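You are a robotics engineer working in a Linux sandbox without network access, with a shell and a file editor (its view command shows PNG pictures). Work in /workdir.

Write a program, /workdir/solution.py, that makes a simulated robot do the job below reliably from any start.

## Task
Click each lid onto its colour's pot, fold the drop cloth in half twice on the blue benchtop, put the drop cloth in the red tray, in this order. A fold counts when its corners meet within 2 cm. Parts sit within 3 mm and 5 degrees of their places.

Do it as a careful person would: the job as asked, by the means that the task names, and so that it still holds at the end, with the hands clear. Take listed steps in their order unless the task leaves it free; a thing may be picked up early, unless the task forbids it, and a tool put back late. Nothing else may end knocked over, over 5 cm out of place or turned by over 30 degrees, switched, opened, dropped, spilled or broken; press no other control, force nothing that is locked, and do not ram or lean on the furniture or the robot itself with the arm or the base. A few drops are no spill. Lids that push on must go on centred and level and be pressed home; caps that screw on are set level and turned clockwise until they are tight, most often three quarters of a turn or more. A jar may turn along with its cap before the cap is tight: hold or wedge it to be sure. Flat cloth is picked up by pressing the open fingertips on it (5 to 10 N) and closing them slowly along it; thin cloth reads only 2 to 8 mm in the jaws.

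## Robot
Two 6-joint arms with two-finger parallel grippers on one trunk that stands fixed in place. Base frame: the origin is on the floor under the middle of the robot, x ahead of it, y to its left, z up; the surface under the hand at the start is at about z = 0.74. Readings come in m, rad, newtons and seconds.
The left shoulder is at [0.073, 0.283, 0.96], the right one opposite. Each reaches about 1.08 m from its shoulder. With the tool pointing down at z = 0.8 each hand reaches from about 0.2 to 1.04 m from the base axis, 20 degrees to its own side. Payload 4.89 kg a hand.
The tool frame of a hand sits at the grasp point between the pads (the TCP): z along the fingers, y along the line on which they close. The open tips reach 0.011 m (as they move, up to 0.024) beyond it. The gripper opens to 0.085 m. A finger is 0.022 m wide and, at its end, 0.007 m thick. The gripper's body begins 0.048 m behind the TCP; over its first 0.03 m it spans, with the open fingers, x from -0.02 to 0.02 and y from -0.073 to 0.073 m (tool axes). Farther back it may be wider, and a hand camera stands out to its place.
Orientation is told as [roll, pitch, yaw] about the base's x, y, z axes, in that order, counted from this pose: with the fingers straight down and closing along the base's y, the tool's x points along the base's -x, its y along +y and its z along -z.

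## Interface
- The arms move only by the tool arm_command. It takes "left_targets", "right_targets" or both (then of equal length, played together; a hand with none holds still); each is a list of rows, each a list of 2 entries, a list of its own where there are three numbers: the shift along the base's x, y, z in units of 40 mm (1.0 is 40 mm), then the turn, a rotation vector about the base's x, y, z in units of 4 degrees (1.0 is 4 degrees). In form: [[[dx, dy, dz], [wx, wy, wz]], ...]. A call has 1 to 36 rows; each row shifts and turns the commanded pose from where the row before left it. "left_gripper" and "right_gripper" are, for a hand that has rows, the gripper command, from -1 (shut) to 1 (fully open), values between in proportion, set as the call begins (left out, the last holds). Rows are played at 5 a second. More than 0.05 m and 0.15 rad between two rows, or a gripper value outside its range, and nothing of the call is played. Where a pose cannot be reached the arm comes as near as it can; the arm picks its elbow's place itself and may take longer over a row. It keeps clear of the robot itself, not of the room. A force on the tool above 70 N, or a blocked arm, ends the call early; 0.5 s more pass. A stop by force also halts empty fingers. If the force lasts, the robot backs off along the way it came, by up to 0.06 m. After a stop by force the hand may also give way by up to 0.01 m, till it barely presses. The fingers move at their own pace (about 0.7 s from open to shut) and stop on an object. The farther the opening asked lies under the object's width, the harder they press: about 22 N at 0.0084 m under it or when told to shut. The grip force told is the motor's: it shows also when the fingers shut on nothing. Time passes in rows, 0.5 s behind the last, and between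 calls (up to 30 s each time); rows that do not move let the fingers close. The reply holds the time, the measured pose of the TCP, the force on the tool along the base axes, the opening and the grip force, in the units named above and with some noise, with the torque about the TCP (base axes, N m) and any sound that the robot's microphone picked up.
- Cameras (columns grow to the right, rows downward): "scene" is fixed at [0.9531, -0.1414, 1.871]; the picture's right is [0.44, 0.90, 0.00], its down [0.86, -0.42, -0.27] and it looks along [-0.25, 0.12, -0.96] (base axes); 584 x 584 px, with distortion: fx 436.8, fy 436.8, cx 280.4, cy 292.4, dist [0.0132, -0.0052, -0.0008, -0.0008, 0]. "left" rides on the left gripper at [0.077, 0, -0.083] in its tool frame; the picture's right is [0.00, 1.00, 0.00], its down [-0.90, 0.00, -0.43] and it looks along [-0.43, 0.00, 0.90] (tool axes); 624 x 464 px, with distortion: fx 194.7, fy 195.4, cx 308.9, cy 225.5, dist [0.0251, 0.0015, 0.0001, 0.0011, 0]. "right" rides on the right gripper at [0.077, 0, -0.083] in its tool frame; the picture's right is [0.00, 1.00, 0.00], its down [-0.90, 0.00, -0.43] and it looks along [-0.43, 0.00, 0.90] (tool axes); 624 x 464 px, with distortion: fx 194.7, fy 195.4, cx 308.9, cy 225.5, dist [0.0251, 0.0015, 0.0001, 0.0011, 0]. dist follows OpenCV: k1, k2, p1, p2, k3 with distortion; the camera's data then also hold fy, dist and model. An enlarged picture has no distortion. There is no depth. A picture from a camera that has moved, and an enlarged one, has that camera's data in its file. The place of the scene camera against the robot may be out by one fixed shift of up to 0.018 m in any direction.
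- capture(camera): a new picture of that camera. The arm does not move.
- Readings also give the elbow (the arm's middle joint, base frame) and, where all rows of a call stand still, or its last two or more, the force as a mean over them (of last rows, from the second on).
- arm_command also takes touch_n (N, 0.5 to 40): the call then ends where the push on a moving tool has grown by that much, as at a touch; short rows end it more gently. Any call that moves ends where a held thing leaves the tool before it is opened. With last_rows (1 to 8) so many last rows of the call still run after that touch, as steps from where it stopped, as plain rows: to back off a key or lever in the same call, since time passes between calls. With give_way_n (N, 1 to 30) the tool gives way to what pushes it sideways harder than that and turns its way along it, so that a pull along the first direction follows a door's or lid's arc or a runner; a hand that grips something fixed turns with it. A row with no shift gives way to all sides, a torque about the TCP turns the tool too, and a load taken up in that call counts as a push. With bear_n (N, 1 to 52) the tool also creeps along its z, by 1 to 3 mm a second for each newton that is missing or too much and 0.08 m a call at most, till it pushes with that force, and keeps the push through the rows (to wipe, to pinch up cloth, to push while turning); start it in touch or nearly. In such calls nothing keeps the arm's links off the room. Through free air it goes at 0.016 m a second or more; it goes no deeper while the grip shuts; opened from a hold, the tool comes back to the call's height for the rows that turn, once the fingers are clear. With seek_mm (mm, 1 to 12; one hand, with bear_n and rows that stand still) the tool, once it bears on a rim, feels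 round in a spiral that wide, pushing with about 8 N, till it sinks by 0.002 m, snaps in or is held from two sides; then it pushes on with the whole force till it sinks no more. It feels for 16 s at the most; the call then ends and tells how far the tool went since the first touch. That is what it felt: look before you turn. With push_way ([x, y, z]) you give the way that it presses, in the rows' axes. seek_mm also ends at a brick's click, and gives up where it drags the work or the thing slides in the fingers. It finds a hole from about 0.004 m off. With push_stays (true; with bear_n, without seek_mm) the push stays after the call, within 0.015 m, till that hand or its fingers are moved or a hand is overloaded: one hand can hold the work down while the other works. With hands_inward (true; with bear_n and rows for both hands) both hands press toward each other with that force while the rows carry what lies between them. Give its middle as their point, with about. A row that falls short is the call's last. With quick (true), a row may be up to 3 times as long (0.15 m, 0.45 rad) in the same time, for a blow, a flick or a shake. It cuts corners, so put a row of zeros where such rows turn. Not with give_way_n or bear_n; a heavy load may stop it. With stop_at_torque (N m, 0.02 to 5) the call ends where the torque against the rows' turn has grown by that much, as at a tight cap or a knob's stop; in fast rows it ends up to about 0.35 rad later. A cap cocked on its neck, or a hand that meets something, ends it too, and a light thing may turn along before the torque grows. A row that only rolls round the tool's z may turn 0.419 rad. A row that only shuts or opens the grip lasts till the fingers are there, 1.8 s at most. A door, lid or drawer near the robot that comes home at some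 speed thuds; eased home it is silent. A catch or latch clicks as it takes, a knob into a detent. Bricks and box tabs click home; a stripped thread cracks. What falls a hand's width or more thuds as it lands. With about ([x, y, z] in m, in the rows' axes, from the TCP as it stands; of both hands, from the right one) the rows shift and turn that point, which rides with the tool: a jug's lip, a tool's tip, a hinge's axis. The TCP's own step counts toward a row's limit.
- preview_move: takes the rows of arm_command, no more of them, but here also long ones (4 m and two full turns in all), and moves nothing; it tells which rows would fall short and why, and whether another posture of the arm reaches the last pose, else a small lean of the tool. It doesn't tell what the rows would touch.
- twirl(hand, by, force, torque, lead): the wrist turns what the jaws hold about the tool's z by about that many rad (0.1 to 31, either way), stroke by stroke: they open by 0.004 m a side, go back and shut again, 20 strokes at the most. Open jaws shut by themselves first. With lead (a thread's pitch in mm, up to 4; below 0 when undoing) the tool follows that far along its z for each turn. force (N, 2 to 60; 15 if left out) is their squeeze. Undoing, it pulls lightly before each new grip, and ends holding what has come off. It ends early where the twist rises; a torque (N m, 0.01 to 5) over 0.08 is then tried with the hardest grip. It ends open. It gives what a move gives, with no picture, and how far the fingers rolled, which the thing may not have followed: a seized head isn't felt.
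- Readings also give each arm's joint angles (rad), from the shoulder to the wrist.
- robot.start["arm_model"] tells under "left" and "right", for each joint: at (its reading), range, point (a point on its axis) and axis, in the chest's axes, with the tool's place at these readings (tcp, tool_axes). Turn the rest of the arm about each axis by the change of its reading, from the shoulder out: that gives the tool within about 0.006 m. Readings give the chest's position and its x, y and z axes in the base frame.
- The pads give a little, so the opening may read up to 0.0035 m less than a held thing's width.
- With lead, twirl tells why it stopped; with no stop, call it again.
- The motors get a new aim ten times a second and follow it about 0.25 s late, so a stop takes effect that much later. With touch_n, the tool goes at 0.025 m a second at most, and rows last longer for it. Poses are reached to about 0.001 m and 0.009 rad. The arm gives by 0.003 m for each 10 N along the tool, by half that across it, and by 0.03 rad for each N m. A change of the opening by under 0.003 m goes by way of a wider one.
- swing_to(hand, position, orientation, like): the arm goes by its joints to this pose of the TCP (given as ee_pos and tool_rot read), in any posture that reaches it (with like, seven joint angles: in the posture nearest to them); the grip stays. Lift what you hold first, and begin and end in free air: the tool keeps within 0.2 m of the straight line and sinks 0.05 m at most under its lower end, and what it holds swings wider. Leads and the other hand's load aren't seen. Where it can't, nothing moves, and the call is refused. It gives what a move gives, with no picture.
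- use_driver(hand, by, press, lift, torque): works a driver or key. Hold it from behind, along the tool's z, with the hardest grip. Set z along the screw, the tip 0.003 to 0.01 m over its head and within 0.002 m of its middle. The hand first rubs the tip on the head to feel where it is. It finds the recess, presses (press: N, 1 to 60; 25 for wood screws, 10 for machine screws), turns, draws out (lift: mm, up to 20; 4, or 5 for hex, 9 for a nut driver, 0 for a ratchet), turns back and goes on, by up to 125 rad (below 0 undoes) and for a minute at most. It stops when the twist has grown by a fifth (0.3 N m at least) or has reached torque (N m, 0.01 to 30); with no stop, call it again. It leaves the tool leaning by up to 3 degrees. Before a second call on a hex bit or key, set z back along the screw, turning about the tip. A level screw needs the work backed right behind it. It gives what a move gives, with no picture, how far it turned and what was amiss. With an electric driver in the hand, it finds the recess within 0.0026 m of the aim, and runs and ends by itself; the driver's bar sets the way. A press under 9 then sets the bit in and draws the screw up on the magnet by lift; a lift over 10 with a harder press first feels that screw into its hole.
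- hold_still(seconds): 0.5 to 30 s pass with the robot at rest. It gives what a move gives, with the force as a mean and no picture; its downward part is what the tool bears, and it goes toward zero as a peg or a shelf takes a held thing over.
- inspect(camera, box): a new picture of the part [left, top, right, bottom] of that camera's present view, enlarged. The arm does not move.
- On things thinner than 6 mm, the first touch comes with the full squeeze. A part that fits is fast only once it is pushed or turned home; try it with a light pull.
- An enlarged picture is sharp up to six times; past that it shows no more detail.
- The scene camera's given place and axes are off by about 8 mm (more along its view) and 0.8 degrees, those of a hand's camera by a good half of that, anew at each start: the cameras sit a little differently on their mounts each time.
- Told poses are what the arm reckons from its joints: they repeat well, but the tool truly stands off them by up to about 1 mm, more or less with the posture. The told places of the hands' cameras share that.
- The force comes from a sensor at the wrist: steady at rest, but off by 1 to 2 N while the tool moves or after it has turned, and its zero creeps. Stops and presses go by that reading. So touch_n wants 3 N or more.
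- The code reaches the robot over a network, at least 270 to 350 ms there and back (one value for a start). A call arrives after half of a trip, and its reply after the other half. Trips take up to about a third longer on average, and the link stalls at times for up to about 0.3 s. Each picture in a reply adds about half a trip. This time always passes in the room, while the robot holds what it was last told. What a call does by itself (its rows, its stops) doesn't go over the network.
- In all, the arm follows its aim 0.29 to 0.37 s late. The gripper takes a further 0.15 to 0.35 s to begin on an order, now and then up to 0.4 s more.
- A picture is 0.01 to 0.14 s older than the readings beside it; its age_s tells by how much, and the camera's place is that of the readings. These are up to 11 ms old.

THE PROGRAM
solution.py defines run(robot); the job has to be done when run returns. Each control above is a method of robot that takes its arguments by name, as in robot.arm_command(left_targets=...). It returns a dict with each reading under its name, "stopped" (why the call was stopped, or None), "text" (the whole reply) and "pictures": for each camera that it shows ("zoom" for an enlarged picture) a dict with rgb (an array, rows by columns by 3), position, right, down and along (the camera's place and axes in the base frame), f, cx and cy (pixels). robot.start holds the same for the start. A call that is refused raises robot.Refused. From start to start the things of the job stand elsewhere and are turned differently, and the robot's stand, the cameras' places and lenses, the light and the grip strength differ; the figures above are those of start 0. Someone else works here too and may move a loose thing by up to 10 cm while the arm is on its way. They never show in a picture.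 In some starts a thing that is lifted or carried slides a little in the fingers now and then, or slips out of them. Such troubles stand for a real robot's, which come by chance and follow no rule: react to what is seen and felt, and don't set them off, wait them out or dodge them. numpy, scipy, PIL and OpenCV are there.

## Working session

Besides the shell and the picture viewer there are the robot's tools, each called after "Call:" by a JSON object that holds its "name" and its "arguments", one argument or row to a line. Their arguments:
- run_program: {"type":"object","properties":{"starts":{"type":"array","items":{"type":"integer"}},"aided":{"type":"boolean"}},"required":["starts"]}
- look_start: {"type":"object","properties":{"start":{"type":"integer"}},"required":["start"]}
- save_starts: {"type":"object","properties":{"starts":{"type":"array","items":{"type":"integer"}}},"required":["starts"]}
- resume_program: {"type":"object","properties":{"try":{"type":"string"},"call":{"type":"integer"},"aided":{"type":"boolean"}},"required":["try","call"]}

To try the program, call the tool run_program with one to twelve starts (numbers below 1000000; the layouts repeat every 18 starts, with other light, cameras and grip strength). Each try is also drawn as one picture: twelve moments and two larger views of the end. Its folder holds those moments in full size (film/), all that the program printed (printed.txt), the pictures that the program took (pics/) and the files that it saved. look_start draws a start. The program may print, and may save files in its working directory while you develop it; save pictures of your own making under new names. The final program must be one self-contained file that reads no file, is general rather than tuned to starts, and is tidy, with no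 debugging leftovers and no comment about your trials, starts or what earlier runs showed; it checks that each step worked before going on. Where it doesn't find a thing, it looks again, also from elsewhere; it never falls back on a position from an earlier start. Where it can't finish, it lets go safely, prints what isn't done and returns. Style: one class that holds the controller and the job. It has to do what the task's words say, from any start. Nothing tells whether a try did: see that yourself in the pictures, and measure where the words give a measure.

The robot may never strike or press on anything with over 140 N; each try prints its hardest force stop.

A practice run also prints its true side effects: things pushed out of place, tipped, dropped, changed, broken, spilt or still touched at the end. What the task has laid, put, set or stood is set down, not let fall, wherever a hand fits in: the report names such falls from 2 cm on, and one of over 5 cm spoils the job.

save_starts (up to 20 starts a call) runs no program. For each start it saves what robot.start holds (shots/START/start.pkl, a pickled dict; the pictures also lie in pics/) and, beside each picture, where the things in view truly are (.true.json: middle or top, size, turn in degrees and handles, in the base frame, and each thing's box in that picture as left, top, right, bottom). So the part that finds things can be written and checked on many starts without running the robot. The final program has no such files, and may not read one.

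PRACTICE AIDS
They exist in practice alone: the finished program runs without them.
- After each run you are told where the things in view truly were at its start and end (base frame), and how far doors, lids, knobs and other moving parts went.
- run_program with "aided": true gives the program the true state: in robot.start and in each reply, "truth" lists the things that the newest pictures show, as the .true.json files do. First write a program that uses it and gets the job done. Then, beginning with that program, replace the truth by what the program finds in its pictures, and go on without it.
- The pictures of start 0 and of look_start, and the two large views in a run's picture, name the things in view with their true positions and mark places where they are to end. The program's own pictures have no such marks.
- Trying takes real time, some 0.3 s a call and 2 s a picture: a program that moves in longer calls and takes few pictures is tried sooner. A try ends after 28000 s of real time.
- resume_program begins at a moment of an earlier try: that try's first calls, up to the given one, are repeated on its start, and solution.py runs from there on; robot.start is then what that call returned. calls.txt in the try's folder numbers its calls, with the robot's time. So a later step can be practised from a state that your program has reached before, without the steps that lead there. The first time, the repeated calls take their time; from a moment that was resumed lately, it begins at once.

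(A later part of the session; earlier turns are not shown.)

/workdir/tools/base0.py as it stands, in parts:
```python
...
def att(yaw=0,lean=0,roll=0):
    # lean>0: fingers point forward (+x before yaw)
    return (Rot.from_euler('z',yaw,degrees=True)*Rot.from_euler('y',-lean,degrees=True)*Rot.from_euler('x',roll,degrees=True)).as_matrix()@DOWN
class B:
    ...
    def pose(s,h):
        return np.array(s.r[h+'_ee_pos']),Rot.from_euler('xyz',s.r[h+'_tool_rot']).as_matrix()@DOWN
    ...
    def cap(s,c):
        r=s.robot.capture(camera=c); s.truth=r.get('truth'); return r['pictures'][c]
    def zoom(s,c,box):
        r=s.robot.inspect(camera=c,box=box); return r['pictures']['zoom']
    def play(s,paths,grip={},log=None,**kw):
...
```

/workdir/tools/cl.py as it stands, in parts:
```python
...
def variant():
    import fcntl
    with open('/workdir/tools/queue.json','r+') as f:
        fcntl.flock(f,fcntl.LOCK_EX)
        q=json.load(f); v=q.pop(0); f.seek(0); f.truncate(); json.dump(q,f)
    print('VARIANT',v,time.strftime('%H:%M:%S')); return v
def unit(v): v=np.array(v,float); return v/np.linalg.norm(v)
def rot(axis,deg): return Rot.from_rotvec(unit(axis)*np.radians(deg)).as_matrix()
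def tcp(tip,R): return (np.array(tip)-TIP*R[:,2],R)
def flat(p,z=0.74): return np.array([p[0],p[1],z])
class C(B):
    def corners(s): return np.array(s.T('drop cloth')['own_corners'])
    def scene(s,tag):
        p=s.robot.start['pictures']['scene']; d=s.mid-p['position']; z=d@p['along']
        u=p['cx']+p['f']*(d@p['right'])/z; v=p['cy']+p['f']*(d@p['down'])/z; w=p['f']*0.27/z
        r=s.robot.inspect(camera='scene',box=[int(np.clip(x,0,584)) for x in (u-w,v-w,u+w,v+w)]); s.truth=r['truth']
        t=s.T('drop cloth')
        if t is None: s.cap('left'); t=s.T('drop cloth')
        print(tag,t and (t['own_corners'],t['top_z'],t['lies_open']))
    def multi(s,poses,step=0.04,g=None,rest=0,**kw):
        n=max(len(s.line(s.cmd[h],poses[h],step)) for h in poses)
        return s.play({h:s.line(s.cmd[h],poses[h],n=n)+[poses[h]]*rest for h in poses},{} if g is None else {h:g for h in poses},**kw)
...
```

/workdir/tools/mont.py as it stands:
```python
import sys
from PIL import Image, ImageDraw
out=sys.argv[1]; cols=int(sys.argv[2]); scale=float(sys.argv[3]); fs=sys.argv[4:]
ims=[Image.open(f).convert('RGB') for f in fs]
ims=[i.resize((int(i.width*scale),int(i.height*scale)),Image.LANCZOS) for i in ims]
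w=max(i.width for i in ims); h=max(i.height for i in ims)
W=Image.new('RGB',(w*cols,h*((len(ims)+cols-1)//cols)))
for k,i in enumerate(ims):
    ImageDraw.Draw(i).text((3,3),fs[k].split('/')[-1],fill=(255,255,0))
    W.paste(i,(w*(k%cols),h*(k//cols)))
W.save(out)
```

Call:
{"name": "run_program", "arguments": {
  "starts": [1,19,37],
  "aided": true
}}

```text
start 1: the program ran to its end; ended at 109 s after 55 calls; force stops 0; side effects: none; picture: runs/007_start1/film.png
truly, at the start (base frame, m): red pot lid middle [0.741, 0.264, 0.746], turned 4.0 degrees; orange pot lid middle [0.611, 0.209, 0.746], turned -29.0 degrees; yellow pot lid middle [0.692, 0.331, 0.746], turned -31.0 degrees; green pot lid middle [0.667, 0.42, 0.746], turned -95.0 degrees; blue pot lid middle [0.74, 0.511, 0.746], turned -67.0 degrees; purple pot lid middle [0.765, 0.349, 0.746], turned -170.0 degrees; pink pot lid middle [0.822, 0.455, 0.746], turned 171.0 degrees; black pot lid middle [0.596, 0.325, 0.746], turned -121.0 degrees; drop cloth middle [0.79, -0.09, 0.741], its own corners [[0.638, 0.107, 0.741], [0.643, -0.29, 0.741], [0.94, -0.283, 0.741], [0.935, 0.105, 0.741]], 100% lying open; blue benchtop top [0.935, -0.05, 0.74], turned 0.0 degrees; cloth tray top [0.901, -0.447, 0.744], turned -88.0 degrees; paint pot set middle [0.865, 0.285, 0.758], turned -90.0 degrees; red tray middle [0.901, -0.447, 0.755], turned -88.0 degrees
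truly, at the end (base frame, m): red pot lid middle [0.741, 0.264, 0.746], turned 4.0 degrees; orange pot lid middle [0.611, 0.209, 0.746], turned -29.0 degrees; yellow pot lid middle [0.692, 0.331, 0.746], turned -31.0 degrees; green pot lid middle [0.667, 0.42, 0.746], turned -95.0 degrees; blue pot lid middle [0.74, 0.511, 0.746], turned -67.0 degrees; purple pot lid middle [0.765, 0.349, 0.746], turned -170.0 degrees; pink pot lid middle [0.822, 0.455, 0.746], turned 171.0 degrees; black pot lid middle [0.596, 0.325, 0.746], turned -121.0 degrees; drop cloth middle [0.723, -0.194, 0.744], its own corners [[0.663, -0.296, 0.743], [0.658, -0.281, 0.741], [0.715, -0.276, 0.744], [0.718, -0.305, 0.741]], 24% lying open; blue benchtop top [0.935, -0.05, 0.74], turned 0.0 degrees; cloth tray top [0.901, -0.447, 0.744], turned -88.0 degrees; paint pot set middle [0.865, 0.285, 0.758], turned -90.0 degrees; red tray middle [0.901, -0.447, 0.755], turned -88.0 degrees
7, -0.2615, 0.7664], [0.9, 2.0, 6.4], 0.0031, 3.0) []
shut 46.3 ('right', [0.9057, -0.2615, 0.7664], [0.8, 2.0, 7.2], 0.0031, 2.5) []
lift 48.2 ('right', [0.9058, -0.2611, 0.7728], [-0.1, 1.8, 1.0], 0.0021, 21.6) []
pinched ([[0.652, 0.102, 0.741], [0.661, -0.296, 0.741], [0.924, -0.283, 0.741], [0.922, 0.1, 0.741]], 0.759, 0.97)
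arc 53.3 ('left', [0.7833, 0.0771, 0.8672], [2.5, -0.6, -1.0], 0.0029, 3.6) ('right', [0.7877, -0.2588, 0.8667], [0.5, 4.7, 0.5], 0.0021, 21.7) []
top ([[0.647, 0.103, 0.741], [0.664, -0.293, 0.741], [0.813, -0.286, 0.826], [0.814, 0.094, 0.83]], 0.853, 0.56)
arc 58.8 ('left', [0.6662, 0.0745, 0.7736], [3.3, -0.7, -1.1], 0.0029, 2.5) ('right', [0.6706, -0.2579, 0.7731], [0.6, 5.6, -0.2], 0.0021, 22.0) []
down ([[0.648, 0.103, 0.741], [0.663, -0.293, 0.741], [0.709, -0.286, 0.749], [0.71, 0.085, 0.755]], 0.766, 0.47)
open 61.8 ('left', [0.6665, 0.0757, 0.7735], [3.7, 1.0, -1.6], 0.0299, 0.1) ('right', [0.6698, -0.2587, 0.7729], [0.4, 4.3, -0.2], 0.0299, 0.2) []
end ([[0.648, 0.102, 0.741], [0.661, -0.294, 0.741], [0.719, -0.287, 0.75], [0.712, 0.087, 0.744]], 0.764, 0.47)
GAP 1 [[64.0, -16.0, 3.0], [58.0, 7.0, 9.0]]
above 75.7 ('right', [0.7158, 0.0737, 0.7768], [-0.8, -3.2, 1.4], 0.04, 0.0) []
touch 78.1 ('right', [0.7157, 0.0739, 0.7669], [0.9, 0.5, 1.3], 0.04, 0.4) ["stopped in row 8 (right hand): the force on the tool changed by as much as was asked; the commanded pose now lies on the row's line, as far along as the tool got"]
close 86.9 ('right', [0.7167, 0.0747, 0.7678], [0.7, 0.4, 8.9], 0.0036, 19.1) []
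shut 88.2 ('right', [0.7167, 0.0747, 0.7678], [0.7, 0.4, 8.9], 0.0036, 18.7) []
lift 89.5 ('right', [0.7156, 0.074, 0.7718], [0.3, 0.0, -0.4], 0.0036, 18.9) []
pinched ([[0.657, 0.099, 0.741], [0.661, -0.282, 0.741], [0.718, -0.275, 0.751], [0.713, 0.075, 0.752]], 0.774, 0.44)
arc 94.1 ('right', [0.7225, -0.092, 0.9067], [0.5, -0.6, 0.2], 0.0036, 19.7) []
top ([[0.67, -0.051, 0.878], [0.661, -0.282, 0.741], [0.718, -0.275, 0.752], [0.72, -0.084, 0.888]], 0.907, 0.27)
arc 99.1 ('right', [0.7282, -0.2573, 0.7736], [0.7, -0.7, 0.8], 0.0036, 18.4) []
down ([[0.668, -0.215, 0.759], [0.659, -0.278, 0.741], [0.716, -0.273, 0.746], [0.725, -0.244, 0.759]], 0.784, 0.23)
open 101.7 ('right', [0.7282, -0.257, 0.7742], [0.8, -0.7, 1.9], 0.0304, 0.1) []
end ([[0.663, -0.296, 0.743], [0.658, -0.281, 0.741], [0.715, -0.276, 0.744], [0.718, -0.305, 0.741]], 0.76, 0.24)
GAP 2 [[5.0, -15.0, 2.0], [2.0, -29.0, -3.0], [57.0, 3.0, 3.0]]
21:47:42

start 19: the program ran to its end; ended at 37 s after 22 calls; force stops 0; side effects: none; picture: runs/007_start19/film.png
truly, at the start (base frame, m): red pot lid middle [0.741, 0.264, 0.746], turned 4.0 degrees; orange pot lid middle [0.611, 0.209, 0.746], turned -29.0 degrees; yellow pot lid middle [0.692, 0.331, 0.746], turned -31.0 degrees; green pot lid middle [0.667, 0.42, 0.746], turned -95.0 degrees; blue pot lid middle [0.74, 0.511, 0.746], turned -67.0 degrees; purple pot lid middle [0.765, 0.349, 0.746], turned -170.0 degrees; pink pot lid middle [0.822, 0.455, 0.746], turned 171.0 degrees; black pot lid middle [0.596, 0.325, 0.746], turned -121.0 degrees; drop cloth middle [0.79, -0.09, 0.741], its own corners [[0.638, 0.107, 0.741], [0.643, -0.29, 0.741], [0.94, -0.283, 0.741], [0.935, 0.105, 0.741]], 100% lying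 open; blue benchtop top [0.935, -0.05, 0.74], turned 0.0 degrees; cloth tray top [0.901, -0.447, 0.744], turned -88.0 degrees; paint pot set middle [0.865, 0.285, 0.758], turned -90.0 degrees
truly, at the end (base frame, m): red pot lid middle [0.741, 0.264, 0.746], turned 4.0 degrees; orange pot lid middle [0.611, 0.209, 0.746], turned -29.0 degrees; yellow pot lid middle [0.692, 0.331, 0.746], turned -31.0 degrees; green pot lid middle [0.667, 0.42, 0.746], turned -95.0 degrees; blue pot lid middle [0.74, 0.511, 0.746], turned -67.0 degrees; purple pot lid middle [0.765, 0.349, 0.746], turned -170.0 degrees; pink pot lid middle [0.822, 0.455, 0.746], turned 171.0 degrees; black pot lid middle [0.596, 0.325, 0.746], turned -121.0 degrees; drop cloth middle [0.784, -0.195, 0.744], its own corners [[0.747, -0.19, 0.743], [0.638, -0.3, 0.741], [0.935, -0.299, 0.741], [0.752, -0.134, 0.745]], 50% lying open; blue benchtop top [0.935, -0.05, 0.74], turned 0.0 degrees; cloth tray top [0.901, -0.447, 0.744], turned -88.0 degrees; paint pot set middle [0.865, 0.285, 0.758], turned -90.0 degrees; red tray middle [0.901, -0.447, 0.755], turned -88.0 degrees
VARIANT {'k': 'C'} 21:41:28
above 4.6 ('right', [0.7799, 0.0838, 0.7781], [0.9, 0.0, 1.0], 0.0323, 0.1) []
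touch 7.4 ('right', [0.7804, 0.0837, 0.7673], [0.1, 0.2, 1.0], 0.0323, 0.6) ["stopped in row 10 (right hand): the force on the tool changed by as much as was asked; the commanded pose now lies on the row's line, as far along as the tool got"]
close 14.8 ('right', [0.781, 0.0839, 0.7676], [1.1, -0.5, 7.3], 0.0016, 30.8) []
shut 16.1 ('right', [0.781, 0.0839, 0.7676], [0.9, -0.7, 7.7], 0.0016, 31.1) []
lift 17.5 ('right', [0.7796, 0.0836, 0.7732], [0.1, 0.0, -0.7], 0.0019, 30.7) []
pinched ([[0.652, 0.118, 0.741], [0.642, -0.28, 0.741], [0.939, -0.275, 0.741], [0.913, 0.121, 0.741]], 0.761, 0.97)
arc 22.2 ('right', [0.7827, -0.0899, 0.912], [0.7, 1.8, -1.0], 0.0019, 30.3) []
top ([[0.778, -0.057, 0.795], [0.642, -0.28, 0.741], [0.939, -0.275, 0.741], [0.761, -0.03, 0.751]], 0.896, 0.59)
arc 27.4 ('right', [0.7857, -0.2636, 0.7728], [0.8, 2.3, -1.2], 0.0016, 31.3) []
down ([[0.75, -0.169, 0.743], [0.642, -0.281, 0.741], [0.939, -0.275, 0.741], [0.753, -0.114, 0.746]], 0.772, 0.5)
open 30.0 ('right', [0.7855, -0.2634, 0.7731], [0.9, 2.4, -0.2], 0.0294, 0.1) []
end ([[0.747, -0.19, 0.743], [0.638, -0.3, 0.741], [0.935, -0.299, 0.741], [0.752, -0.134, 0.745]], 0.772, 0.5)
GAP 1 [[-182.0, 167.0, 4.0], [110.0, 109.0, 2.0]]
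21:43:04

start 37: the program ran to its end; ended at 112 s after 55 calls; force stops 0; side effects: none; picture: runs/007_start37/film.png
truly, at the start (base frame, m): red pot lid middle [0.741, 0.264, 0.746], turned 4.0 degrees; orange pot lid middle [0.611, 0.209, 0.746], turned -29.0 degrees; yellow pot lid middle [0.692, 0.331, 0.746], turned -31.0 degrees; green pot lid middle [0.667, 0.42, 0.746], turned -95.0 degrees; blue pot lid middle [0.74, 0.511, 0.746], turned -67.0 degrees; purple pot lid middle [0.765, 0.349, 0.746], turned -170.0 degrees; pink pot lid middle [0.822, 0.455, 0.746], turned 171.0 degrees; black pot lid middle [0.596, 0.325, 0.746], turned -121.0 degrees; drop cloth middle [0.79, -0.09, 0.741], its own corners [[0.638, 0.107, 0.741], [0.643, -0.29, 0.741], [0.94, -0.283, 0.741], [0.935, 0.105, 0.741]], 100% lying open; blue benchtop top [0.935, -0.05, 0.74], turned 0.0 degrees; cloth tray top [0.901, -0.447, 0.744], turned -88.0 degrees; paint pot set middle [0.865, 0.285, 0.758], turned -90.0 degrees
truly, at the end (base frame, m): red pot lid middle [0.741, 0.264, 0.746], turned 4.0 degrees; orange pot lid middle [0.611, 0.209, 0.746], turned -29.0 degrees; yellow pot lid middle [0.692, 0.331, 0.746], turned -31.0 degrees; green pot lid middle [0.667, 0.42, 0.746], turned -95.0 degrees; blue pot lid middle [0.74, 0.511, 0.746], turned -67.0 degrees; purple pot lid middle [0.765, 0.349, 0.746], turned -170.0 degrees; pink pot lid middle [0.822, 0.455, 0.746], turned 171.0 degrees; black pot lid middle [0.596, 0.325, 0.746], turned -121.0 degrees; drop cloth middle [0.725, -0.188, 0.746], its own corners [[0.689, -0.267, 0.794], [0.66, -0.273, 0.741], [0.678, -0.272, 0.752], [0.7, -0.296, 0.747]], 23% lying open; blue benchtop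 top [0.935, -0.05, 0.74], turned 0.0 degrees; cloth tray top [0.901, -0.447, 0.744], turned -88.0 degrees; paint pot set middle [0.865, 0.285, 0.758], turned -90.0 degrees; red tray middle [0.901, -0.447, 0.755], turned -88.0 degrees
, 0.7658], [0.0, 0.8, 6.9], 0.0041, 8.6) []
shut 48.6 ('right', [0.9182, -0.2538, 0.7658], [-0.1, 0.9, 6.5], 0.0041, 8.5) []
lift 49.9 ('right', [0.9172, -0.2543, 0.7713], [-0.3, 1.0, -0.6], 0.0029, 5.1) []
pinched ([[0.662, 0.113, 0.741], [0.661, -0.287, 0.741], [0.93, -0.278, 0.75], [0.928, 0.099, 0.741]], 0.759, 0.92)
arc 55.0 ('left', [0.7862, 0.0741, 0.8735], [0.2, -1.4, -0.2], 0.002, 33.0) ('right', [0.7905, -0.2539, 0.8733], [-0.1, 0.8, 0.2], 0.0029, 4.8) []
top ([[0.662, 0.113, 0.741], [0.661, -0.286, 0.741], [0.81, -0.278, 0.856], [0.808, 0.097, 0.839]], 0.861, 0.53)
arc 60.8 ('left', [0.6606, 0.0729, 0.7737], [0.3, -1.8, 0.9], 0.002, 32.8) ('right', [0.665, -0.2553, 0.7735], [1.1, 0.9, 0.7], 0.0029, 5.0) []
down ([[0.66, 0.112, 0.741], [0.661, -0.286, 0.741], [0.689, -0.279, 0.764], [0.693, 0.095, 0.754]], 0.769, 0.46)
open 63.8 ('left', [0.6606, 0.0729, 0.7737], [0.5, -2.2, 0.8], 0.0299, 0.1) ('right', [0.6649, -0.2552, 0.7735], [0.5, 1.0, -0.1], 0.0296, 0.1) []
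end ([[0.66, 0.113, 0.741], [0.661, -0.286, 0.741], [0.677, -0.281, 0.764], [0.688, 0.102, 0.745]], 0.764, 0.46)
GAP 1 [[28.0, -11.0, 4.0], [16.0, 5.0, 23.0]]
above 79.6 ('right', [0.7278, 0.0829, 0.778], [0.9, 1.0, 0.2], 0.0397, 0.0) []
touch 82.3 ('right', [0.7277, 0.0833, 0.7668], [0.2, 0.1, 1.5], 0.0397, 0.2) ["stopped in row 9 (right hand): the force on the tool changed by as much as was asked; the commanded pose now lies on the row's line, as far along as the tool got"]
close 90.5 ('right', [0.7285, 0.0834, 0.7675], [0.2, 0.1, 10.5], 0.0041, 33.1) []
shut 91.8 ('right', [0.7285, 0.0834, 0.7675], [0.4, -0.1, 10.2], 0.0035, 32.9) []
lift 93.2 ('right', [0.7281, 0.0834, 0.7716], [0.1, 0.4, -0.4], 0.0035, 32.2) []
pinched ([[0.682, 0.124, 0.741], [0.663, -0.272, 0.741], [0.679, -0.267, 0.764], [0.693, 0.113, 0.759]], 0.781, 0.43)
arc 97.9 ('right', [0.7275, -0.0846, 0.9077], [-0.5, 0.1, -0.5], 0.0035, 32.7) []
top ([[0.682, -0.04, 0.865], [0.663, -0.271, 0.741], [0.678, -0.267, 0.764], [0.689, -0.058, 0.896]], 0.906, 0.25)
arc 103.0 ('right', [0.7275, -0.2517, 0.7735], [-1.1, 0.1, -0.1], 0.0035, 32.2) []
down ([[0.696, -0.193, 0.754], [0.661, -0.271, 0.741], [0.679, -0.269, 0.756], [0.704, -0.223, 0.776]], 0.779, 0.21)
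open 105.4 ('right', [0.7276, -0.2514, 0.7739], [-0.8, -0.4, 2.2], 0.0304, 0.0) []
end ([[0.689, -0.267, 0.794], [0.66, -0.273, 0.741], [0.678, -0.272, 0.752], [0.7, -0.296, 0.747]], 0.794, 0.23)
GAP 2 [[29.0, 6.0, 53.0], [22.0, -24.0, -5.0], [18.0, 1.0, 11.0]]
21:47:08
```

```bash
cd /workdir; head -1 runs/007_start*/printed.txt; z(){ ls $1/pics/*zoom.png | sed -n "$2"; }; python3 tools/mont.py pics/a.png 4 0.75 $(z runs/007_start1 '3,4p;8p') $(z runs/007_start19 '4p') $(z runs/007_start37 '3,4p;6p;8p')
```

```text
==> runs/007_start1/printed.txt <==
VARIANT {'k': 'B'} 21:41:27

==> runs/007_start19/printed.txt <==
VARIANT {'k': 'C'} 21:41:28

==> runs/007_start37/printed.txt <==
VARIANT {'k': 'A'} 21:41:27
```

View /workdir/pics/a.png

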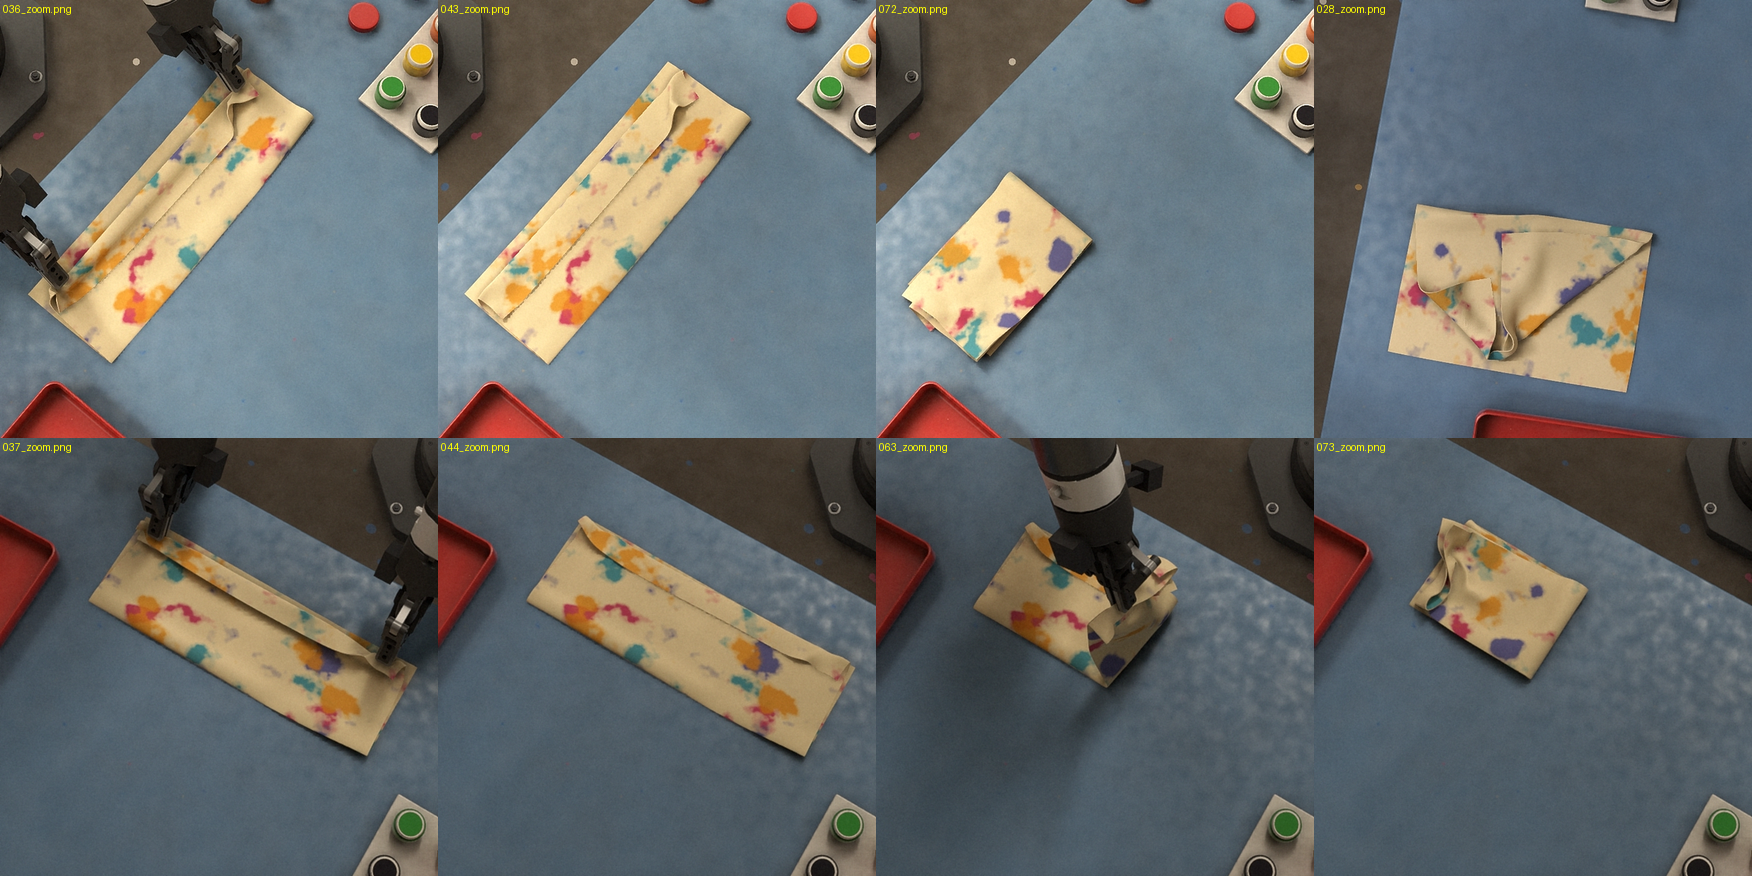

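```bash
cd /workdir; cat > tools/log.py <<'EOF'
import builtins
_LOG=[]
def print(*a):
    if not _LOG: _LOG.append(open('log.txt','w'))
    builtins.print(*a,file=_LOG[0],flush=True)
EOF
cat > tools/e5.py <<'EOF'
def run(robot):
    V=variant(); b=C(robot); H=('left','right')
    b.cap('right')
    c=b.corners(); b.mid=mid=c.mean(0)
    iFL,iFR,iNL,iNR=[int(np.argmax((c[:,:2]-mid[:2])@s)) for s in ([1,1],[1,-1],[-1,1],[-1,-1])]
    FL,FR,NL,NR=[flat(c[i]) for i in (iFL,iFR,iNL,iNR)]
    u=unit(FL+FR-NL-NR); v=np.cross(Z,u); yaw=np.degrees(np.arctan2(u[1],u[0]))
    op,a,s_,phi,roll=V['op'],V['a'],V['s'],V['phi'],V.get('roll',0)
    sg={'left':1,'right':-1}; F={'left':FL,'right':FR}; iF={'left':iFL,'right':iFR}; iN={'left':iNL,'right':iNR}
    lean=V.get('lean',0)
    R0={h:att(yaw-sg[h]*phi,lean,-sg[h]*roll) for h in H}
    R1={h:rot(v,-V.get('end',45))@att(yaw-sg[h]*V.get('phi1',phi)) for h in H}
    P={h:F[h]-a*u-sg[h]*s_*v for h in H}
    def rel(tag):
        c=b.corners()
        print('REL',tag,[(np.round(1000*np.array([u,sg[h]*v,Z])@(c[iF[h]]-b.pose(h)[0]-TIP*b.pose(h)[1][:,2])).tolist(),b.r[h+'_opening'],b.r[h+'_finger_force']) for h in H])
    b.multi({h:tcp(P[h]+0.07*Z,R0[h]) for h in H},g=op)
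    b.multi({h:tcp(P[h]+(0.003+0.011*np.sin(np.radians(abs(lean))))*Z,R0[h]) for h in H},step=0.02,rest=1,log='above')
    hold=lambda n,g,**kw: b.play({h:[b.cmd[h]]*n for h in H},{} if g is None else {h:g for h in H},**kw)
    f=V.get('f',7)
    hold(4,None,bear_n=f,log='bear')
    hold(2,0.0005,bear_n=f,log='close')
    for h in H: b.cmd[h]=b.pose(h)
    b.multi({h:(b.cmd[h][0]+0.012*Z,R0[h]) for h in H},g=0,step=0.005,rest=1,log='lift')
    for h in H: b.cmd[h]=b.pose(h)
    for h in H: b.zoom(h,[235,175,385,325])
    b.cap('right'); rel('pinched'); c=b.corners()
    P={h:flat(b.pose(h)[0]+TIP*b.pose(h)[1][:,2]) for h in H}
    Q={h:flat(c[iN[h]])+V.get('e',0.01)*u-sg[h]*(s_+0.005)*v for h in H}
    def arc(t0,t1,n):
        paths={}
        for h in H:
            L=np.linalg.norm(Q[h]-P[h]); w=Rot.from_matrix(R1[h]@R0[h].T).as_rotvec()
            paths[h]=[tcp(P[h]+(Q[h]-P[h])*(0.5*(1-np.cos(t))/2+0.5*t/np.pi)+Z*(0.01+0.008*t/np.pi+0.42*L*np.sin(t)),Rot.from_rotvec(w*min(1,1.6*t/np.pi)).as_matrix()@R0[h]) for t in np.linspace(t0,t1,n+1)[1:]]
        b.play(paths,log='arc')
    arc(0,np.pi,24)
    if b.r['stopped']: return
    for h in H: b.zoom(h,[215,165,405,335])
    b.cap('right'); rel('down')
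    hold(1,0.025,log='open')
    b.multi({h:(b.cmd[h][0]-0.06*R1[h][:,2]+0.02*Z,R1[h]) for h in H},step=0.012,rest=2)
    b.scene('end'); c=b.corners()
    print('GAP',[np.round(1000*np.array([u,sg[h]*v,Z])@(c[iF[h]]-c[iN[h]])).tolist() for h in H],time.strftime('%H:%M:%S'))
EOF
cat tools/log.py tools/base0.py tools/cl.py tools/e5.py > solution.py; cat > tools/queue.json <<'EOF'
[{"phi":0,"op":0.04,"a":0.004,"s":0.027},
{"phi":0,"op":0.028,"a":0.004,"s":0.022},
{"phi":0,"op":0.03,"a":0.006,"s":0.003},
{"phi":0,"op":0.04,"a":0.006,"s":0.008,"roll":3},
{"phi":0,"op":0.03,"a":0.006,"s":0.003,"roll":4},
{"phi":45,"op":0.04,"a":0.0035,"s":0.0035},
{"phi":45,"op":0.05,"a":0.011,"s":0.011},
{"phi":90,"op":0.03,"a":0.003,"s":0.008}]
EOF
```

```text
(no output)
```

Call:
{"name": "run_program", "arguments": {
  "starts": [1,19,37,55,73,91,109,127],
  "aided": true
}}

```text
start 1: the program ran to its end; ended at 28 s after 16 calls; force stops 0; side effects: none; picture: runs/008_start1/film.png
truly, at the start (base frame, m): red pot lid middle [0.741, 0.264, 0.746], turned 4.0 degrees; orange pot lid middle [0.611, 0.209, 0.746], turned -29.0 degrees; yellow pot lid middle [0.692, 0.331, 0.746], turned -31.0 degrees; green pot lid middle [0.667, 0.42, 0.746], turned -95.0 degrees; blue pot lid middle [0.74, 0.511, 0.746], turned -67.0 degrees; purple pot lid middle [0.765, 0.349, 0.746], turned -170.0 degrees; pink pot lid middle [0.822, 0.455, 0.746], turned 171.0 degrees; black pot lid middle [0.596, 0.325, 0.746], turned -121.0 degrees; drop cloth middle [0.79, -0.09, 0.741], its own corners [[0.638, 0.107, 0.741], [0.643, -0.29, 0.741], [0.94, -0.283, 0.741], [0.935, 0.105, 0.741]], 100% lying open; blue benchtop top [0.935, -0.05, 0.74], turned 0.0 degrees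; cloth tray top [0.901, -0.447, 0.744], turned -88.0 degrees; paint pot set middle [0.865, 0.285, 0.758], turned -90.0 degrees; red tray middle [0.901, -0.447, 0.755], turned -88.0 degrees
truly, at the end (base frame, m): red pot lid middle [0.741, 0.264, 0.746], turned 4.0 degrees; orange pot lid middle [0.611, 0.209, 0.746], turned -29.0 degrees; yellow pot lid middle [0.692, 0.331, 0.746], turned -31.0 degrees; green pot lid middle [0.667, 0.42, 0.746], turned -95.0 degrees; blue pot lid middle [0.74, 0.511, 0.746], turned -67.0 degrees; purple pot lid middle [0.765, 0.349, 0.746], turned -170.0 degrees; pink pot lid middle [0.822, 0.455, 0.746], turned 171.0 degrees; black pot lid middle [0.596, 0.325, 0.746], turned -121.0 degrees; drop cloth middle [0.699, -0.088, 0.743], its own corners [[0.644, 0.11, 0.741], [0.646, -0.287, 0.741], [0.671, -0.281, 0.75], [0.683, 0.095, 0.744]], 44% lying open; blue benchtop top [0.935, -0.05, 0.74], turned 0.0 degrees; cloth tray top [0.901, -0.447, 0.744], turned -88.0 degrees; paint pot set middle [0.865, 0.285, 0.758], turned -90.0 degrees; red tray middle [0.901, -0.447, 0.755], turned -88.0 degrees

start 19: the program ran to its end; ended at 30 s after 16 calls; force stops 0; side effects: none; picture: runs/008_start19/film.png
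truly, at the start (base frame, m): red pot lid middle [0.741, 0.264, 0.746], turned 4.0 degrees; orange pot lid middle [0.611, 0.209, 0.746], turned -29.0 degrees; yellow pot lid middle [0.692, 0.331, 0.746], turned -31.0 degrees; green pot lid middle [0.667, 0.42, 0.746], turned -95.0 degrees; blue pot lid middle [0.74, 0.511, 0.746], turned -67.0 degrees; purple pot lid middle [0.765, 0.349, 0.746], turned -170.0 degrees; pink pot lid middle [0.822, 0.455, 0.746], turned 171.0 degrees; black pot lid middle [0.596, 0.325, 0.746], turned -121.0 degrees; drop cloth middle [0.79, -0.09, 0.741], its own corners [[0.638, 0.107, 0.741], [0.643, -0.29, 0.741], [0.94, -0.283, 0.741], [0.935, 0.105, 0.741]], 100% lying open; blue benchtop top [0.935, -0.05, 0.74], turned 0.0 degrees; cloth tray top [0.901, -0.447, 0.744], turned -88.0 degrees; paint pot set middle [0.865, 0.285, 0.758], turned -90.0 degrees
truly, at the end (base frame, m): red pot lid middle [0.741, 0.264, 0.746], turned 4.0 degrees; orange pot lid middle [0.611, 0.209, 0.746], turned -29.0 degrees; yellow pot lid middle [0.692, 0.331, 0.746], turned -31.0 degrees; green pot lid middle [0.667, 0.42, 0.746], turned -95.0 degrees; blue pot lid middle [0.74, 0.511, 0.746], turned -67.0 degrees; purple pot lid middle [0.765, 0.349, 0.746], turned -170.0 degrees; pink pot lid middle [0.822, 0.455, 0.746], turned 171.0 degrees; black pot lid middle [0.596, 0.325, 0.746], turned -121.0 degrees; drop cloth middle [0.737, -0.059, 0.744], its own corners [[0.581, 0.108, 0.741], [0.678, -0.277, 0.741], [0.922, -0.179, 0.741], [0.671, 0.112, 0.744]], 65% lying open; blue benchtop top [0.935, -0.05, 0.74], turned 0.0 degrees; cloth tray top [0.901, -0.447, 0.744], turned -88.0 degrees; paint pot set middle [0.865, 0.285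, 0.758], turned -90.0 degrees; red tray middle [0.901, -0.447, 0.755], turned -88.0 degrees

start 37: the program ran to its end; ended at 27 s after 16 calls; force stops 0; side effects: none; picture: runs/008_start37/film.png
truly, at the start (base frame, m): red pot lid middle [0.741, 0.264, 0.746], turned 4.0 degrees; orange pot lid middle [0.611, 0.209, 0.746], turned -29.0 degrees; yellow pot lid middle [0.692, 0.331, 0.746], turned -31.0 degrees; green pot lid middle [0.667, 0.42, 0.746], turned -95.0 degrees; blue pot lid middle [0.74, 0.511, 0.746], turned -67.0 degrees; purple pot lid middle [0.765, 0.349, 0.746], turned -170.0 degrees; pink pot lid middle [0.822, 0.455, 0.746], turned 171.0 degrees; black pot lid middle [0.596, 0.325, 0.746], turned -121.0 degrees; drop cloth middle [0.79, -0.09, 0.741], its own corners [[0.638, 0.107, 0.741], [0.643, -0.29, 0.741], [0.94, -0.283, 0.741], [0.935, 0.105, 0.741]], 100% lying open; blue benchtop top [0.935, -0.05, 0.74], turned 0.0 degrees; cloth tray top [0.901, -0.447, 0.744], turned -88.0 degrees; paint pot set middle [0.865, 0.285, 0.758], turned -90.0 degrees
truly, at the end (base frame, m): red pot lid middle [0.741, 0.264, 0.746], turned 4.0 degrees; orange pot lid middle [0.611, 0.209, 0.746], turned -29.0 degrees; yellow pot lid middle [0.692, 0.331, 0.746], turned -31.0 degrees; green pot lid middle [0.667, 0.42, 0.746], turned -95.0 degrees; blue pot lid middle [0.74, 0.511, 0.746], turned -67.0 degrees; purple pot lid middle [0.765, 0.349, 0.746], turned -170.0 degrees; pink pot lid middle [0.822, 0.455, 0.746], turned 171.0 degrees; black pot lid middle [0.596, 0.325, 0.746], turned -121.0 degrees; drop cloth middle [0.791, -0.091, 0.741], its own corners [[0.638, 0.104, 0.741], [0.645, -0.292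, 0.741], [0.941, -0.287, 0.741], [0.934, 0.11, 0.741]], 100% lying open; blue benchtop top [0.935, -0.05, 0.74], turned 0.0 degrees; cloth tray top [0.901, -0.447, 0.744], turned -88.0 degrees; paint pot set middle [0.865, 0.285, 0.758], turned -90.0 degrees; red tray middle [0.901, -0.447, 0.755], turned -88.0 degrees

start 55: the program ran to its end; ended at 30 s after 16 calls; force stops 0; side effects: none; picture: runs/008_start55/film.png
truly, at the start (base frame, m): red pot lid middle [0.741, 0.264, 0.746], turned 4.0 degrees; orange pot lid middle [0.611, 0.209, 0.746], turned -29.0 degrees; yellow pot lid middle [0.692, 0.331, 0.746], turned -31.0 degrees; green pot lid middle [0.667, 0.42, 0.746], turned -95.0 degrees; blue pot lid middle [0.74, 0.511, 0.746], turned -67.0 degrees; purple pot lid middle [0.765, 0.349, 0.746], turned -170.0 degrees; pink pot lid middle [0.822, 0.455, 0.746], turned 171.0 degrees; black pot lid middle [0.596, 0.325, 0.746], turned -121.0 degrees; drop cloth middle [0.79, -0.09, 0.741], its own corners [[0.638, 0.107, 0.741], [0.643, -0.29, 0.741], [0.94, -0.283, 0.741], [0.935, 0.105, 0.741]], 100% lying open; blue benchtop top [0.935, -0.05, 0.74], turned 0.0 degrees; cloth tray top [0.901, -0.447, 0.744], turned -88.0 degrees; paint pot set middle [0.865, 0.285, 0.758], turned -90.0 degrees; red tray middle [0.901, -0.447, 0.755], turned -88.0 degrees
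truly, at the end (base frame, m): red pot lid middle [0.741, 0.264, 0.746], turned 4.0 degrees; orange pot lid middle [0.611, 0.209, 0.746], turned -29.0 degrees; yellow pot lid middle [0.692, 0.331, 0.746], turned -31.0 degrees; green pot lid middle [0.667, 0.42, 0.746], turned -95.0 degrees; blue pot lid middle [0.74, 0.511, 0.746], turned -67.0 degrees; purple pot lid middle [0.765, 0.349, 0.746], turned -170.0 degrees; pink pot lid middle [0.822, 0.455, 0.746], turned 171.0 degrees; black pot lid middle [0.596, 0.325, 0.746], turned -121.0 degrees; drop cloth middle [0.715, -0.095, 0.742], its own corners [[0.651, 0.102, 0.741], [0.665, -0.293, 0.741], [0.646, -0.292, 0.746], [0.63, 0.09, 0.754]], 55% lying open; blue benchtop top [0.935, -0.05, 0.74], turned 0.0 degrees; cloth tray top [0.901, -0.447, 0.744], turned -88.0 degrees; paint pot set middle [0.865, 0.285, 0.758], turned -90.0 degrees; red tray middle [0.901, -0.447, 0.755], turned -88.0 degrees

start 73: the program ran to its end; ended at 26 s after 16 calls; force stops 0; side effects: none; picture: runs/008_start73/film.png
truly, at the start (base frame, m): red pot lid middle [0.741, 0.264, 0.746], turned 4.0 degrees; orange pot lid middle [0.611, 0.209, 0.746], turned -29.0 degrees; yellow pot lid middle [0.692, 0.331, 0.746], turned -31.0 degrees; green pot lid middle [0.667, 0.42, 0.746], turned -95.0 degrees; blue pot lid middle [0.74, 0.511, 0.746], turned -67.0 degrees; purple pot lid middle [0.765, 0.349, 0.746], turned -170.0 degrees; pink pot lid middle [0.822, 0.455, 0.746], turned 171.0 degrees; black pot lid middle [0.596, 0.325, 0.746], turned -121.0 degrees; drop cloth middle [0.79, -0.09, 0.741], its own corners [[0.638, 0.107, 0.741], [0.643, -0.29, 0.741], [0.94, -0.283, 0.741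], [0.935, 0.105, 0.741]], 100% lying open; blue benchtop top [0.935, -0.05, 0.74], turned 0.0 degrees; cloth tray top [0.901, -0.447, 0.744], turned -88.0 degrees
truly, at the end (base frame, m): red pot lid middle [0.741, 0.264, 0.746], turned 4.0 degrees; orange pot lid middle [0.611, 0.209, 0.746], turned -29.0 degrees; yellow pot lid middle [0.692, 0.331, 0.746], turned -31.0 degrees; green pot lid middle [0.667, 0.42, 0.746], turned -95.0 degrees; blue pot lid middle [0.74, 0.511, 0.746], turned -67.0 degrees; purple pot lid middle [0.765, 0.349, 0.746], turned -170.0 degrees; pink pot lid middle [0.822, 0.455, 0.746], turned 171.0 degrees; black pot lid middle [0.596, 0.325, 0.746], turned -121.0 degrees; drop cloth middle [0.752, -0.055, 0.744], its own corners [[0.589, 0.106, 0.741], [0.697, -0.278, 0.741], [0.939, -0.165, 0.741], [0.67, 0.104, 0.755]], 68% lying open; blue benchtop top [0.935, -0.05, 0.74], turned 0.0 degrees; cloth tray top [0.901, -0.447, 0.744], turned -88.0 degrees; paint pot set middle [0.865, 0.285, 0.758], turned -90.0 degrees; red tray middle [0.901, -0.447, 0.755], turned -88.0 degrees

start 91: the program ran to its end; ended at 26 s after 16 calls; force stops 0; side effects: none; picture: runs/008_start91/film.png
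truly, at the start (base frame, m): red pot lid middle [0.741, 0.264, 0.746], turned 4.0 degrees; orange pot lid middle [0.611, 0.209, 0.746], turned -29.0 degrees; yellow pot lid middle [0.692, 0.331, 0.746], turned -31.0 degrees; green pot lid middle [0.667, 0.42, 0.746], turned -95.0 degrees; blue pot lid middle [0.74, 0.511, 0.746], turned -67.0 degrees; purple pot lid middle [0.765, 0.349, 0.746], turned -170.0 degrees; pink pot lid middle [0.822, 0.455, 0.746], turned 171.0 degrees; black pot lid middle [0.596, 0.325, 0.746], turned -121.0 degrees; drop cloth middle [0.79, -0.09, 0.741], its own corners [[0.638, 0.107, 0.741], [0.643, -0.29, 0.741], [0.94, -0.283, 0.741], [0.935, 0.105, 0.741]], 100% lying open; blue benchtop top [0.935, -0.05, 0.74], turned 0.0 degrees; cloth tray top [0.901, -0.447, 0.744], turned -88.0 degrees; paint pot set middle [0.865, 0.285, 0.758], turned -90.0 degrees
truly, at the end (base frame, m): red pot lid middle [0.741, 0.264, 0.746], turned 4.0 degrees; orange pot lid middle [0.611, 0.209, 0.746], turned -29.0 degrees; yellow pot lid middle [0.692, 0.331, 0.746], turned -31.0 degrees; green pot lid middle [0.667, 0.42, 0.746], turned -95.0 degrees; blue pot lid middle [0.74, 0.511, 0.746], turned -67.0 degrees; purple pot lid middle [0.765, 0.349, 0.746], turned -170.0 degrees; pink pot lid middle [0.822, 0.455, 0.746], turned 171.0 degrees; black pot lid middle [0.596, 0.325, 0.746], turned -121.0 degrees; drop cloth middle [0.794, -0.093, 0.741], its own corners [[0.641, 0.103, 0.741], [0.647, -0.295, 0.741], [0.942, -0.283, 0.741], [0.935, 0.106, 0.741]], 100% lying open; blue benchtop top [0.935, -0.05, 0.74], turned 0.0 degrees; cloth tray top [0.901, -0.447, 0.744], turned -88.0 degrees; paint pot set middle [0.865, 0.285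, 0.758], turned -90.0 degrees; red tray middle [0.901, -0.447, 0.755], turned -88.0 degrees

start 109: the program ran to its end; ended at 27 s after 16 calls; force stops 0; side effects: none; picture: runs/008_start109/film.png
truly, at the start (base frame, m): red pot lid middle [0.741, 0.264, 0.746], turned 4.0 degrees; orange pot lid middle [0.611, 0.209, 0.746], turned -29.0 degrees; yellow pot lid middle [0.692, 0.331, 0.746], turned -31.0 degrees; green pot lid middle [0.667, 0.42, 0.746], turned -95.0 degrees; blue pot lid middle [0.74, 0.511, 0.746], turned -67.0 degrees; purple pot lid middle [0.765, 0.349, 0.746], turned -170.0 degrees; pink pot lid middle [0.822, 0.455, 0.746], turned 171.0 degrees; black pot lid middle [0.596, 0.325, 0.746], turned -121.0 degrees; drop cloth middle [0.79, -0.09, 0.741], its own corners [[0.638, 0.107, 0.741], [0.643, -0.29, 0.741], [0.94, -0.283, 0.741], [0.935, 0.105, 0.741]], 100% lying open; blue benchtop top [0.935, -0.05, 0.74], turned 0.0 degrees; cloth tray top [0.901, -0.447, 0.744], turned -88.0 degrees; paint pot set middle [0.865, 0.285, 0.758], turned -90.0 degrees
truly, at the end (base frame, m): red pot lid middle [0.741, 0.264, 0.746], turned 4.0 degrees; orange pot lid middle [0.611, 0.209, 0.746], turned -29.0 degrees; yellow pot lid middle [0.692, 0.331, 0.746], turned -31.0 degrees; green pot lid middle [0.667, 0.42, 0.746], turned -95.0 degrees; blue pot lid middle [0.74, 0.511, 0.746], turned -67.0 degrees; purple pot lid middle [0.765, 0.349, 0.746], turned -170.0 degrees; pink pot lid middle [0.822, 0.455, 0.746], turned 171.0 degrees; black pot lid middle [0.596, 0.325, 0.746], turned -121.0 degrees; drop cloth middle [0.749, -0.055, 0.743], its own corners [[0.585, 0.109, 0.741], [0.687, -0.277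, 0.741], [0.943, -0.165, 0.741], [0.658, 0.099, 0.758]], 70% lying open; blue benchtop top [0.935, -0.05, 0.74], turned 0.0 degrees; cloth tray top [0.901, -0.447, 0.744], turned -88.0 degrees; paint pot set middle [0.865, 0.285, 0.758], turned -90.0 degrees; red tray middle [0.901, -0.447, 0.755], turned -88.0 degrees

start 127: the program ran to its end; ended at 27 s after 16 calls; force stops 0; side effects: none; picture: runs/008_start127/film.png
truly, at the start (base frame, m): red pot lid middle [0.741, 0.264, 0.746], turned 4.0 degrees; orange pot lid middle [0.611, 0.209, 0.746], turned -29.0 degrees; yellow pot lid middle [0.692, 0.331, 0.746], turned -31.0 degrees; green pot lid middle [0.667, 0.42, 0.746], turned -95.0 degrees; blue pot lid middle [0.74, 0.511, 0.746], turned -67.0 degrees; purple pot lid middle [0.765, 0.349, 0.746], turned -170.0 degrees; pink pot lid middle [0.822, 0.455, 0.746], turned 171.0 degrees; black pot lid middle [0.596, 0.325, 0.746], turned -121.0 degrees; drop cloth middle [0.79, -0.09, 0.741], its own corners [[0.638, 0.107, 0.741], [0.643, -0.29, 0.741], [0.94, -0.283, 0.741], [0.935, 0.105, 0.741]], 100% lying open; blue benchtop top [0.935, -0.05, 0.74], turned 0.0 degrees; cloth tray top [0.901, -0.447, 0.744], turned -88.0 degrees; paint pot set middle [0.865, 0.285, 0.758], turned -90.0 degrees
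truly, at the end (base frame, m): red pot lid middle [0.741, 0.264, 0.746], turned 4.0 degrees; orange pot lid middle [0.611, 0.209, 0.746], turned -29.0 degrees; yellow pot lid middle [0.692, 0.331, 0.746], turned -31.0 degrees; green pot lid middle [0.667, 0.42, 0.746], turned -95.0 degrees; blue pot lid middle [0.74, 0.511, 0.746], turned -67.0 degrees; purple pot lid middle [0.765, 0.349, 0.746], turned -170.0 degrees; pink pot lid middle [0.822, 0.455, 0.746], turned 171.0 degrees; black pot lid middle [0.596, 0.325, 0.746], turned -121.0 degrees; drop cloth middle [0.733, -0.136, 0.743], its own corners [[0.675, 0.091, 0.741], [0.594, -0.298, 0.741], [0.65, -0.311, 0.757], [0.924, -0.051, 0.741]], 66% lying open; blue benchtop top [0.935, -0.05, 0.74], turned 0.0 degrees; cloth tray top [0.901, -0.447, 0.744], turned -88.0 degrees; paint pot set middle [0.865, 0.285, 0.758], turned -90.0 degrees; red tray middle [0.901, -0.447, 0.755], turned -88.0 degrees
```

```bash
cd /workdir; for d in runs/008_*; do echo $d; grep -E 'VARIANT|REL|GAP|stopped' $d/log.txt | cut -c1-250; done
```

```text
runs/008_start1
VARIANT {'phi': 0, 'op': 0.04, 'a': 0.004, 's': 0.027} 21:54:55
REL pinched [([17.0, 0.0, -2.0], 0.0023, 21.8), ([6.0, 12.0, -7.0], 0.0075, 6.8)]
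REL down [([14.0, 1.0, 10.0], 0.0023, 21.8), ([17.0, 7.0, -7.0], 0.0065, 3.6)]
GAP [[39.0, -15.0, 3.0], [25.0, -6.0, 9.0]] 21:56:28
runs/008_start109
VARIANT {'phi': 90, 'op': 0.03, 'a': 0.003, 's': 0.008} 21:55:32
REL pinched [([0.0, 1.0, -1.0], 0.0019, 21.2), ([12.0, 10.0, -12.0], 0.0, 17.1)]
REL down [([1.0, 1.0, 0.0], 0.0019, 20.6), ([282.0, -105.0, -17.0], 0.0, 17.3)]
GAP [[73.0, -11.0, 17.0], [257.0, -110.0, 0.0]] 21:56:39
runs/008_start127
VARIANT {'phi': 0, 'op': 0.04, 'a': 0.006, 's': 0.008, 'roll': 3} 21:54:57
lift 11.8 ('left', [0.9284, 0.0981, 0.7692], [0.6, 0.1, -0.3], 0.0, 26.1) ('right', [0.934, -0.2764, 0.7685], [0.5, -0.2, 0.0], 0.002, 38.2) ['stopped in row 4 (left hand): the held thing left the tool; the commanded pose is now the measured one']
REL pinched [([12.0, -2.0, -4.0], 0.0, 26.1), ([3.0, -0.0, -0.0], 0.002, 38.2)]
REL down [([267.0, -140.0, -18.0], 0.0, 27.0), ([3.0, 0.0, 2.0], 0.002, 39.1)]
GAP [[248.0, -144.0, 0.0], [56.0, 13.0, 16.0]] 21:56:14
runs/008_start19
VARIANT {'phi': 0, 'op': 0.028, 'a': 0.004, 's': 0.022} 21:54:56
REL pinched [([11.0, 12.0, -1.0], 0.0016, 30.5), ([8.0, 21.0, -8.0], 0.0, 0.0)]
REL down [([4.0, 18.0, -14.0], 0.0016, 31.0), ([265.0, -78.0, -17.0], 0.0, 0.0)]
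GAP [[90.0, 3.0, 3.0], [245.0, -96.0, 0.0]] 21:56:17
runs/008_start37
VARIANT {'phi': 0, 'op': 0.03, 'a': 0.006, 's': 0.003} 21:54:56
REL pinched [([10.0, 4.0, -8.0], 0.0, 25.8), ([7.0, 7.0, -8.0], 0.0, 26.3)]
REL down [([286.0, 12.0, -17.0], 0.0, 25.9), ([285.0, 5.0, -17.0], 0.0, 27.0)]
GAP [[296.0, 4.0, 0.0], [296.0, -3.0, 0.0]] 21:55:42
runs/008_start55
VARIANT {'phi': 45, 'op': 0.05, 'a': 0.011, 's': 0.011} 21:55:31
REL pinched [([4.0, -3.0, 1.0], 0.0025, 26.1), ([-1.0, 2.0, 4.0], 0.0028, 5.3)]
REL down [([1.0, -3.0, 3.0], 0.0019, 26.3), ([-4.0, 2.0, 2.0], 0.0025, 4.4)]
GAP [[-21.0, -12.0, 13.0], [-19.0, -1.0, 5.0]] 21:56:59
runs/008_start73
VARIANT {'phi': 45, 'op': 0.04, 'a': 0.0035, 's': 0.0035} 21:54:57
REL pinched [([7.0, -6.0, 1.0], 0.0014, 34.2), ([18.0, 1.0, -7.0], 0.0, 23.2)]
REL down [([5.0, -7.0, 5.0], 0.0014, 33.2), ([269.0, -115.0, -17.0], 0.0, 23.9)]
GAP [[81.0, -3.0, 14.0], [243.0, -111.0, 0.0]] 21:56:09
runs/008_start91
VARIANT {'phi': 0, 'op': 0.03, 'a': 0.006, 's': 0.003, 'roll': 4} 21:54:57
REL pinched [([6.0, 5.0, -6.0], 0.0, 16.8), ([9.0, 3.0, -8.0], 0.0, 19.1)]
REL down [([284.0, 8.0, -17.0], 0.0, 16.9), ([285.0, -1.0, -17.0], 0.0, 19.4)]
GAP [[294.0, 1.0, 0.0], [295.0, -10.0, 0.0]] 21:55:39
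```

```bash
cd /workdir; python3 tools/mont.py pics/a.png 5 0.58 runs/008_start55/pics/*zoom.png runs/008_start1/pics/*zoom.png runs/008_start73/pics/*zoom.png
```

```text
(no output)
```

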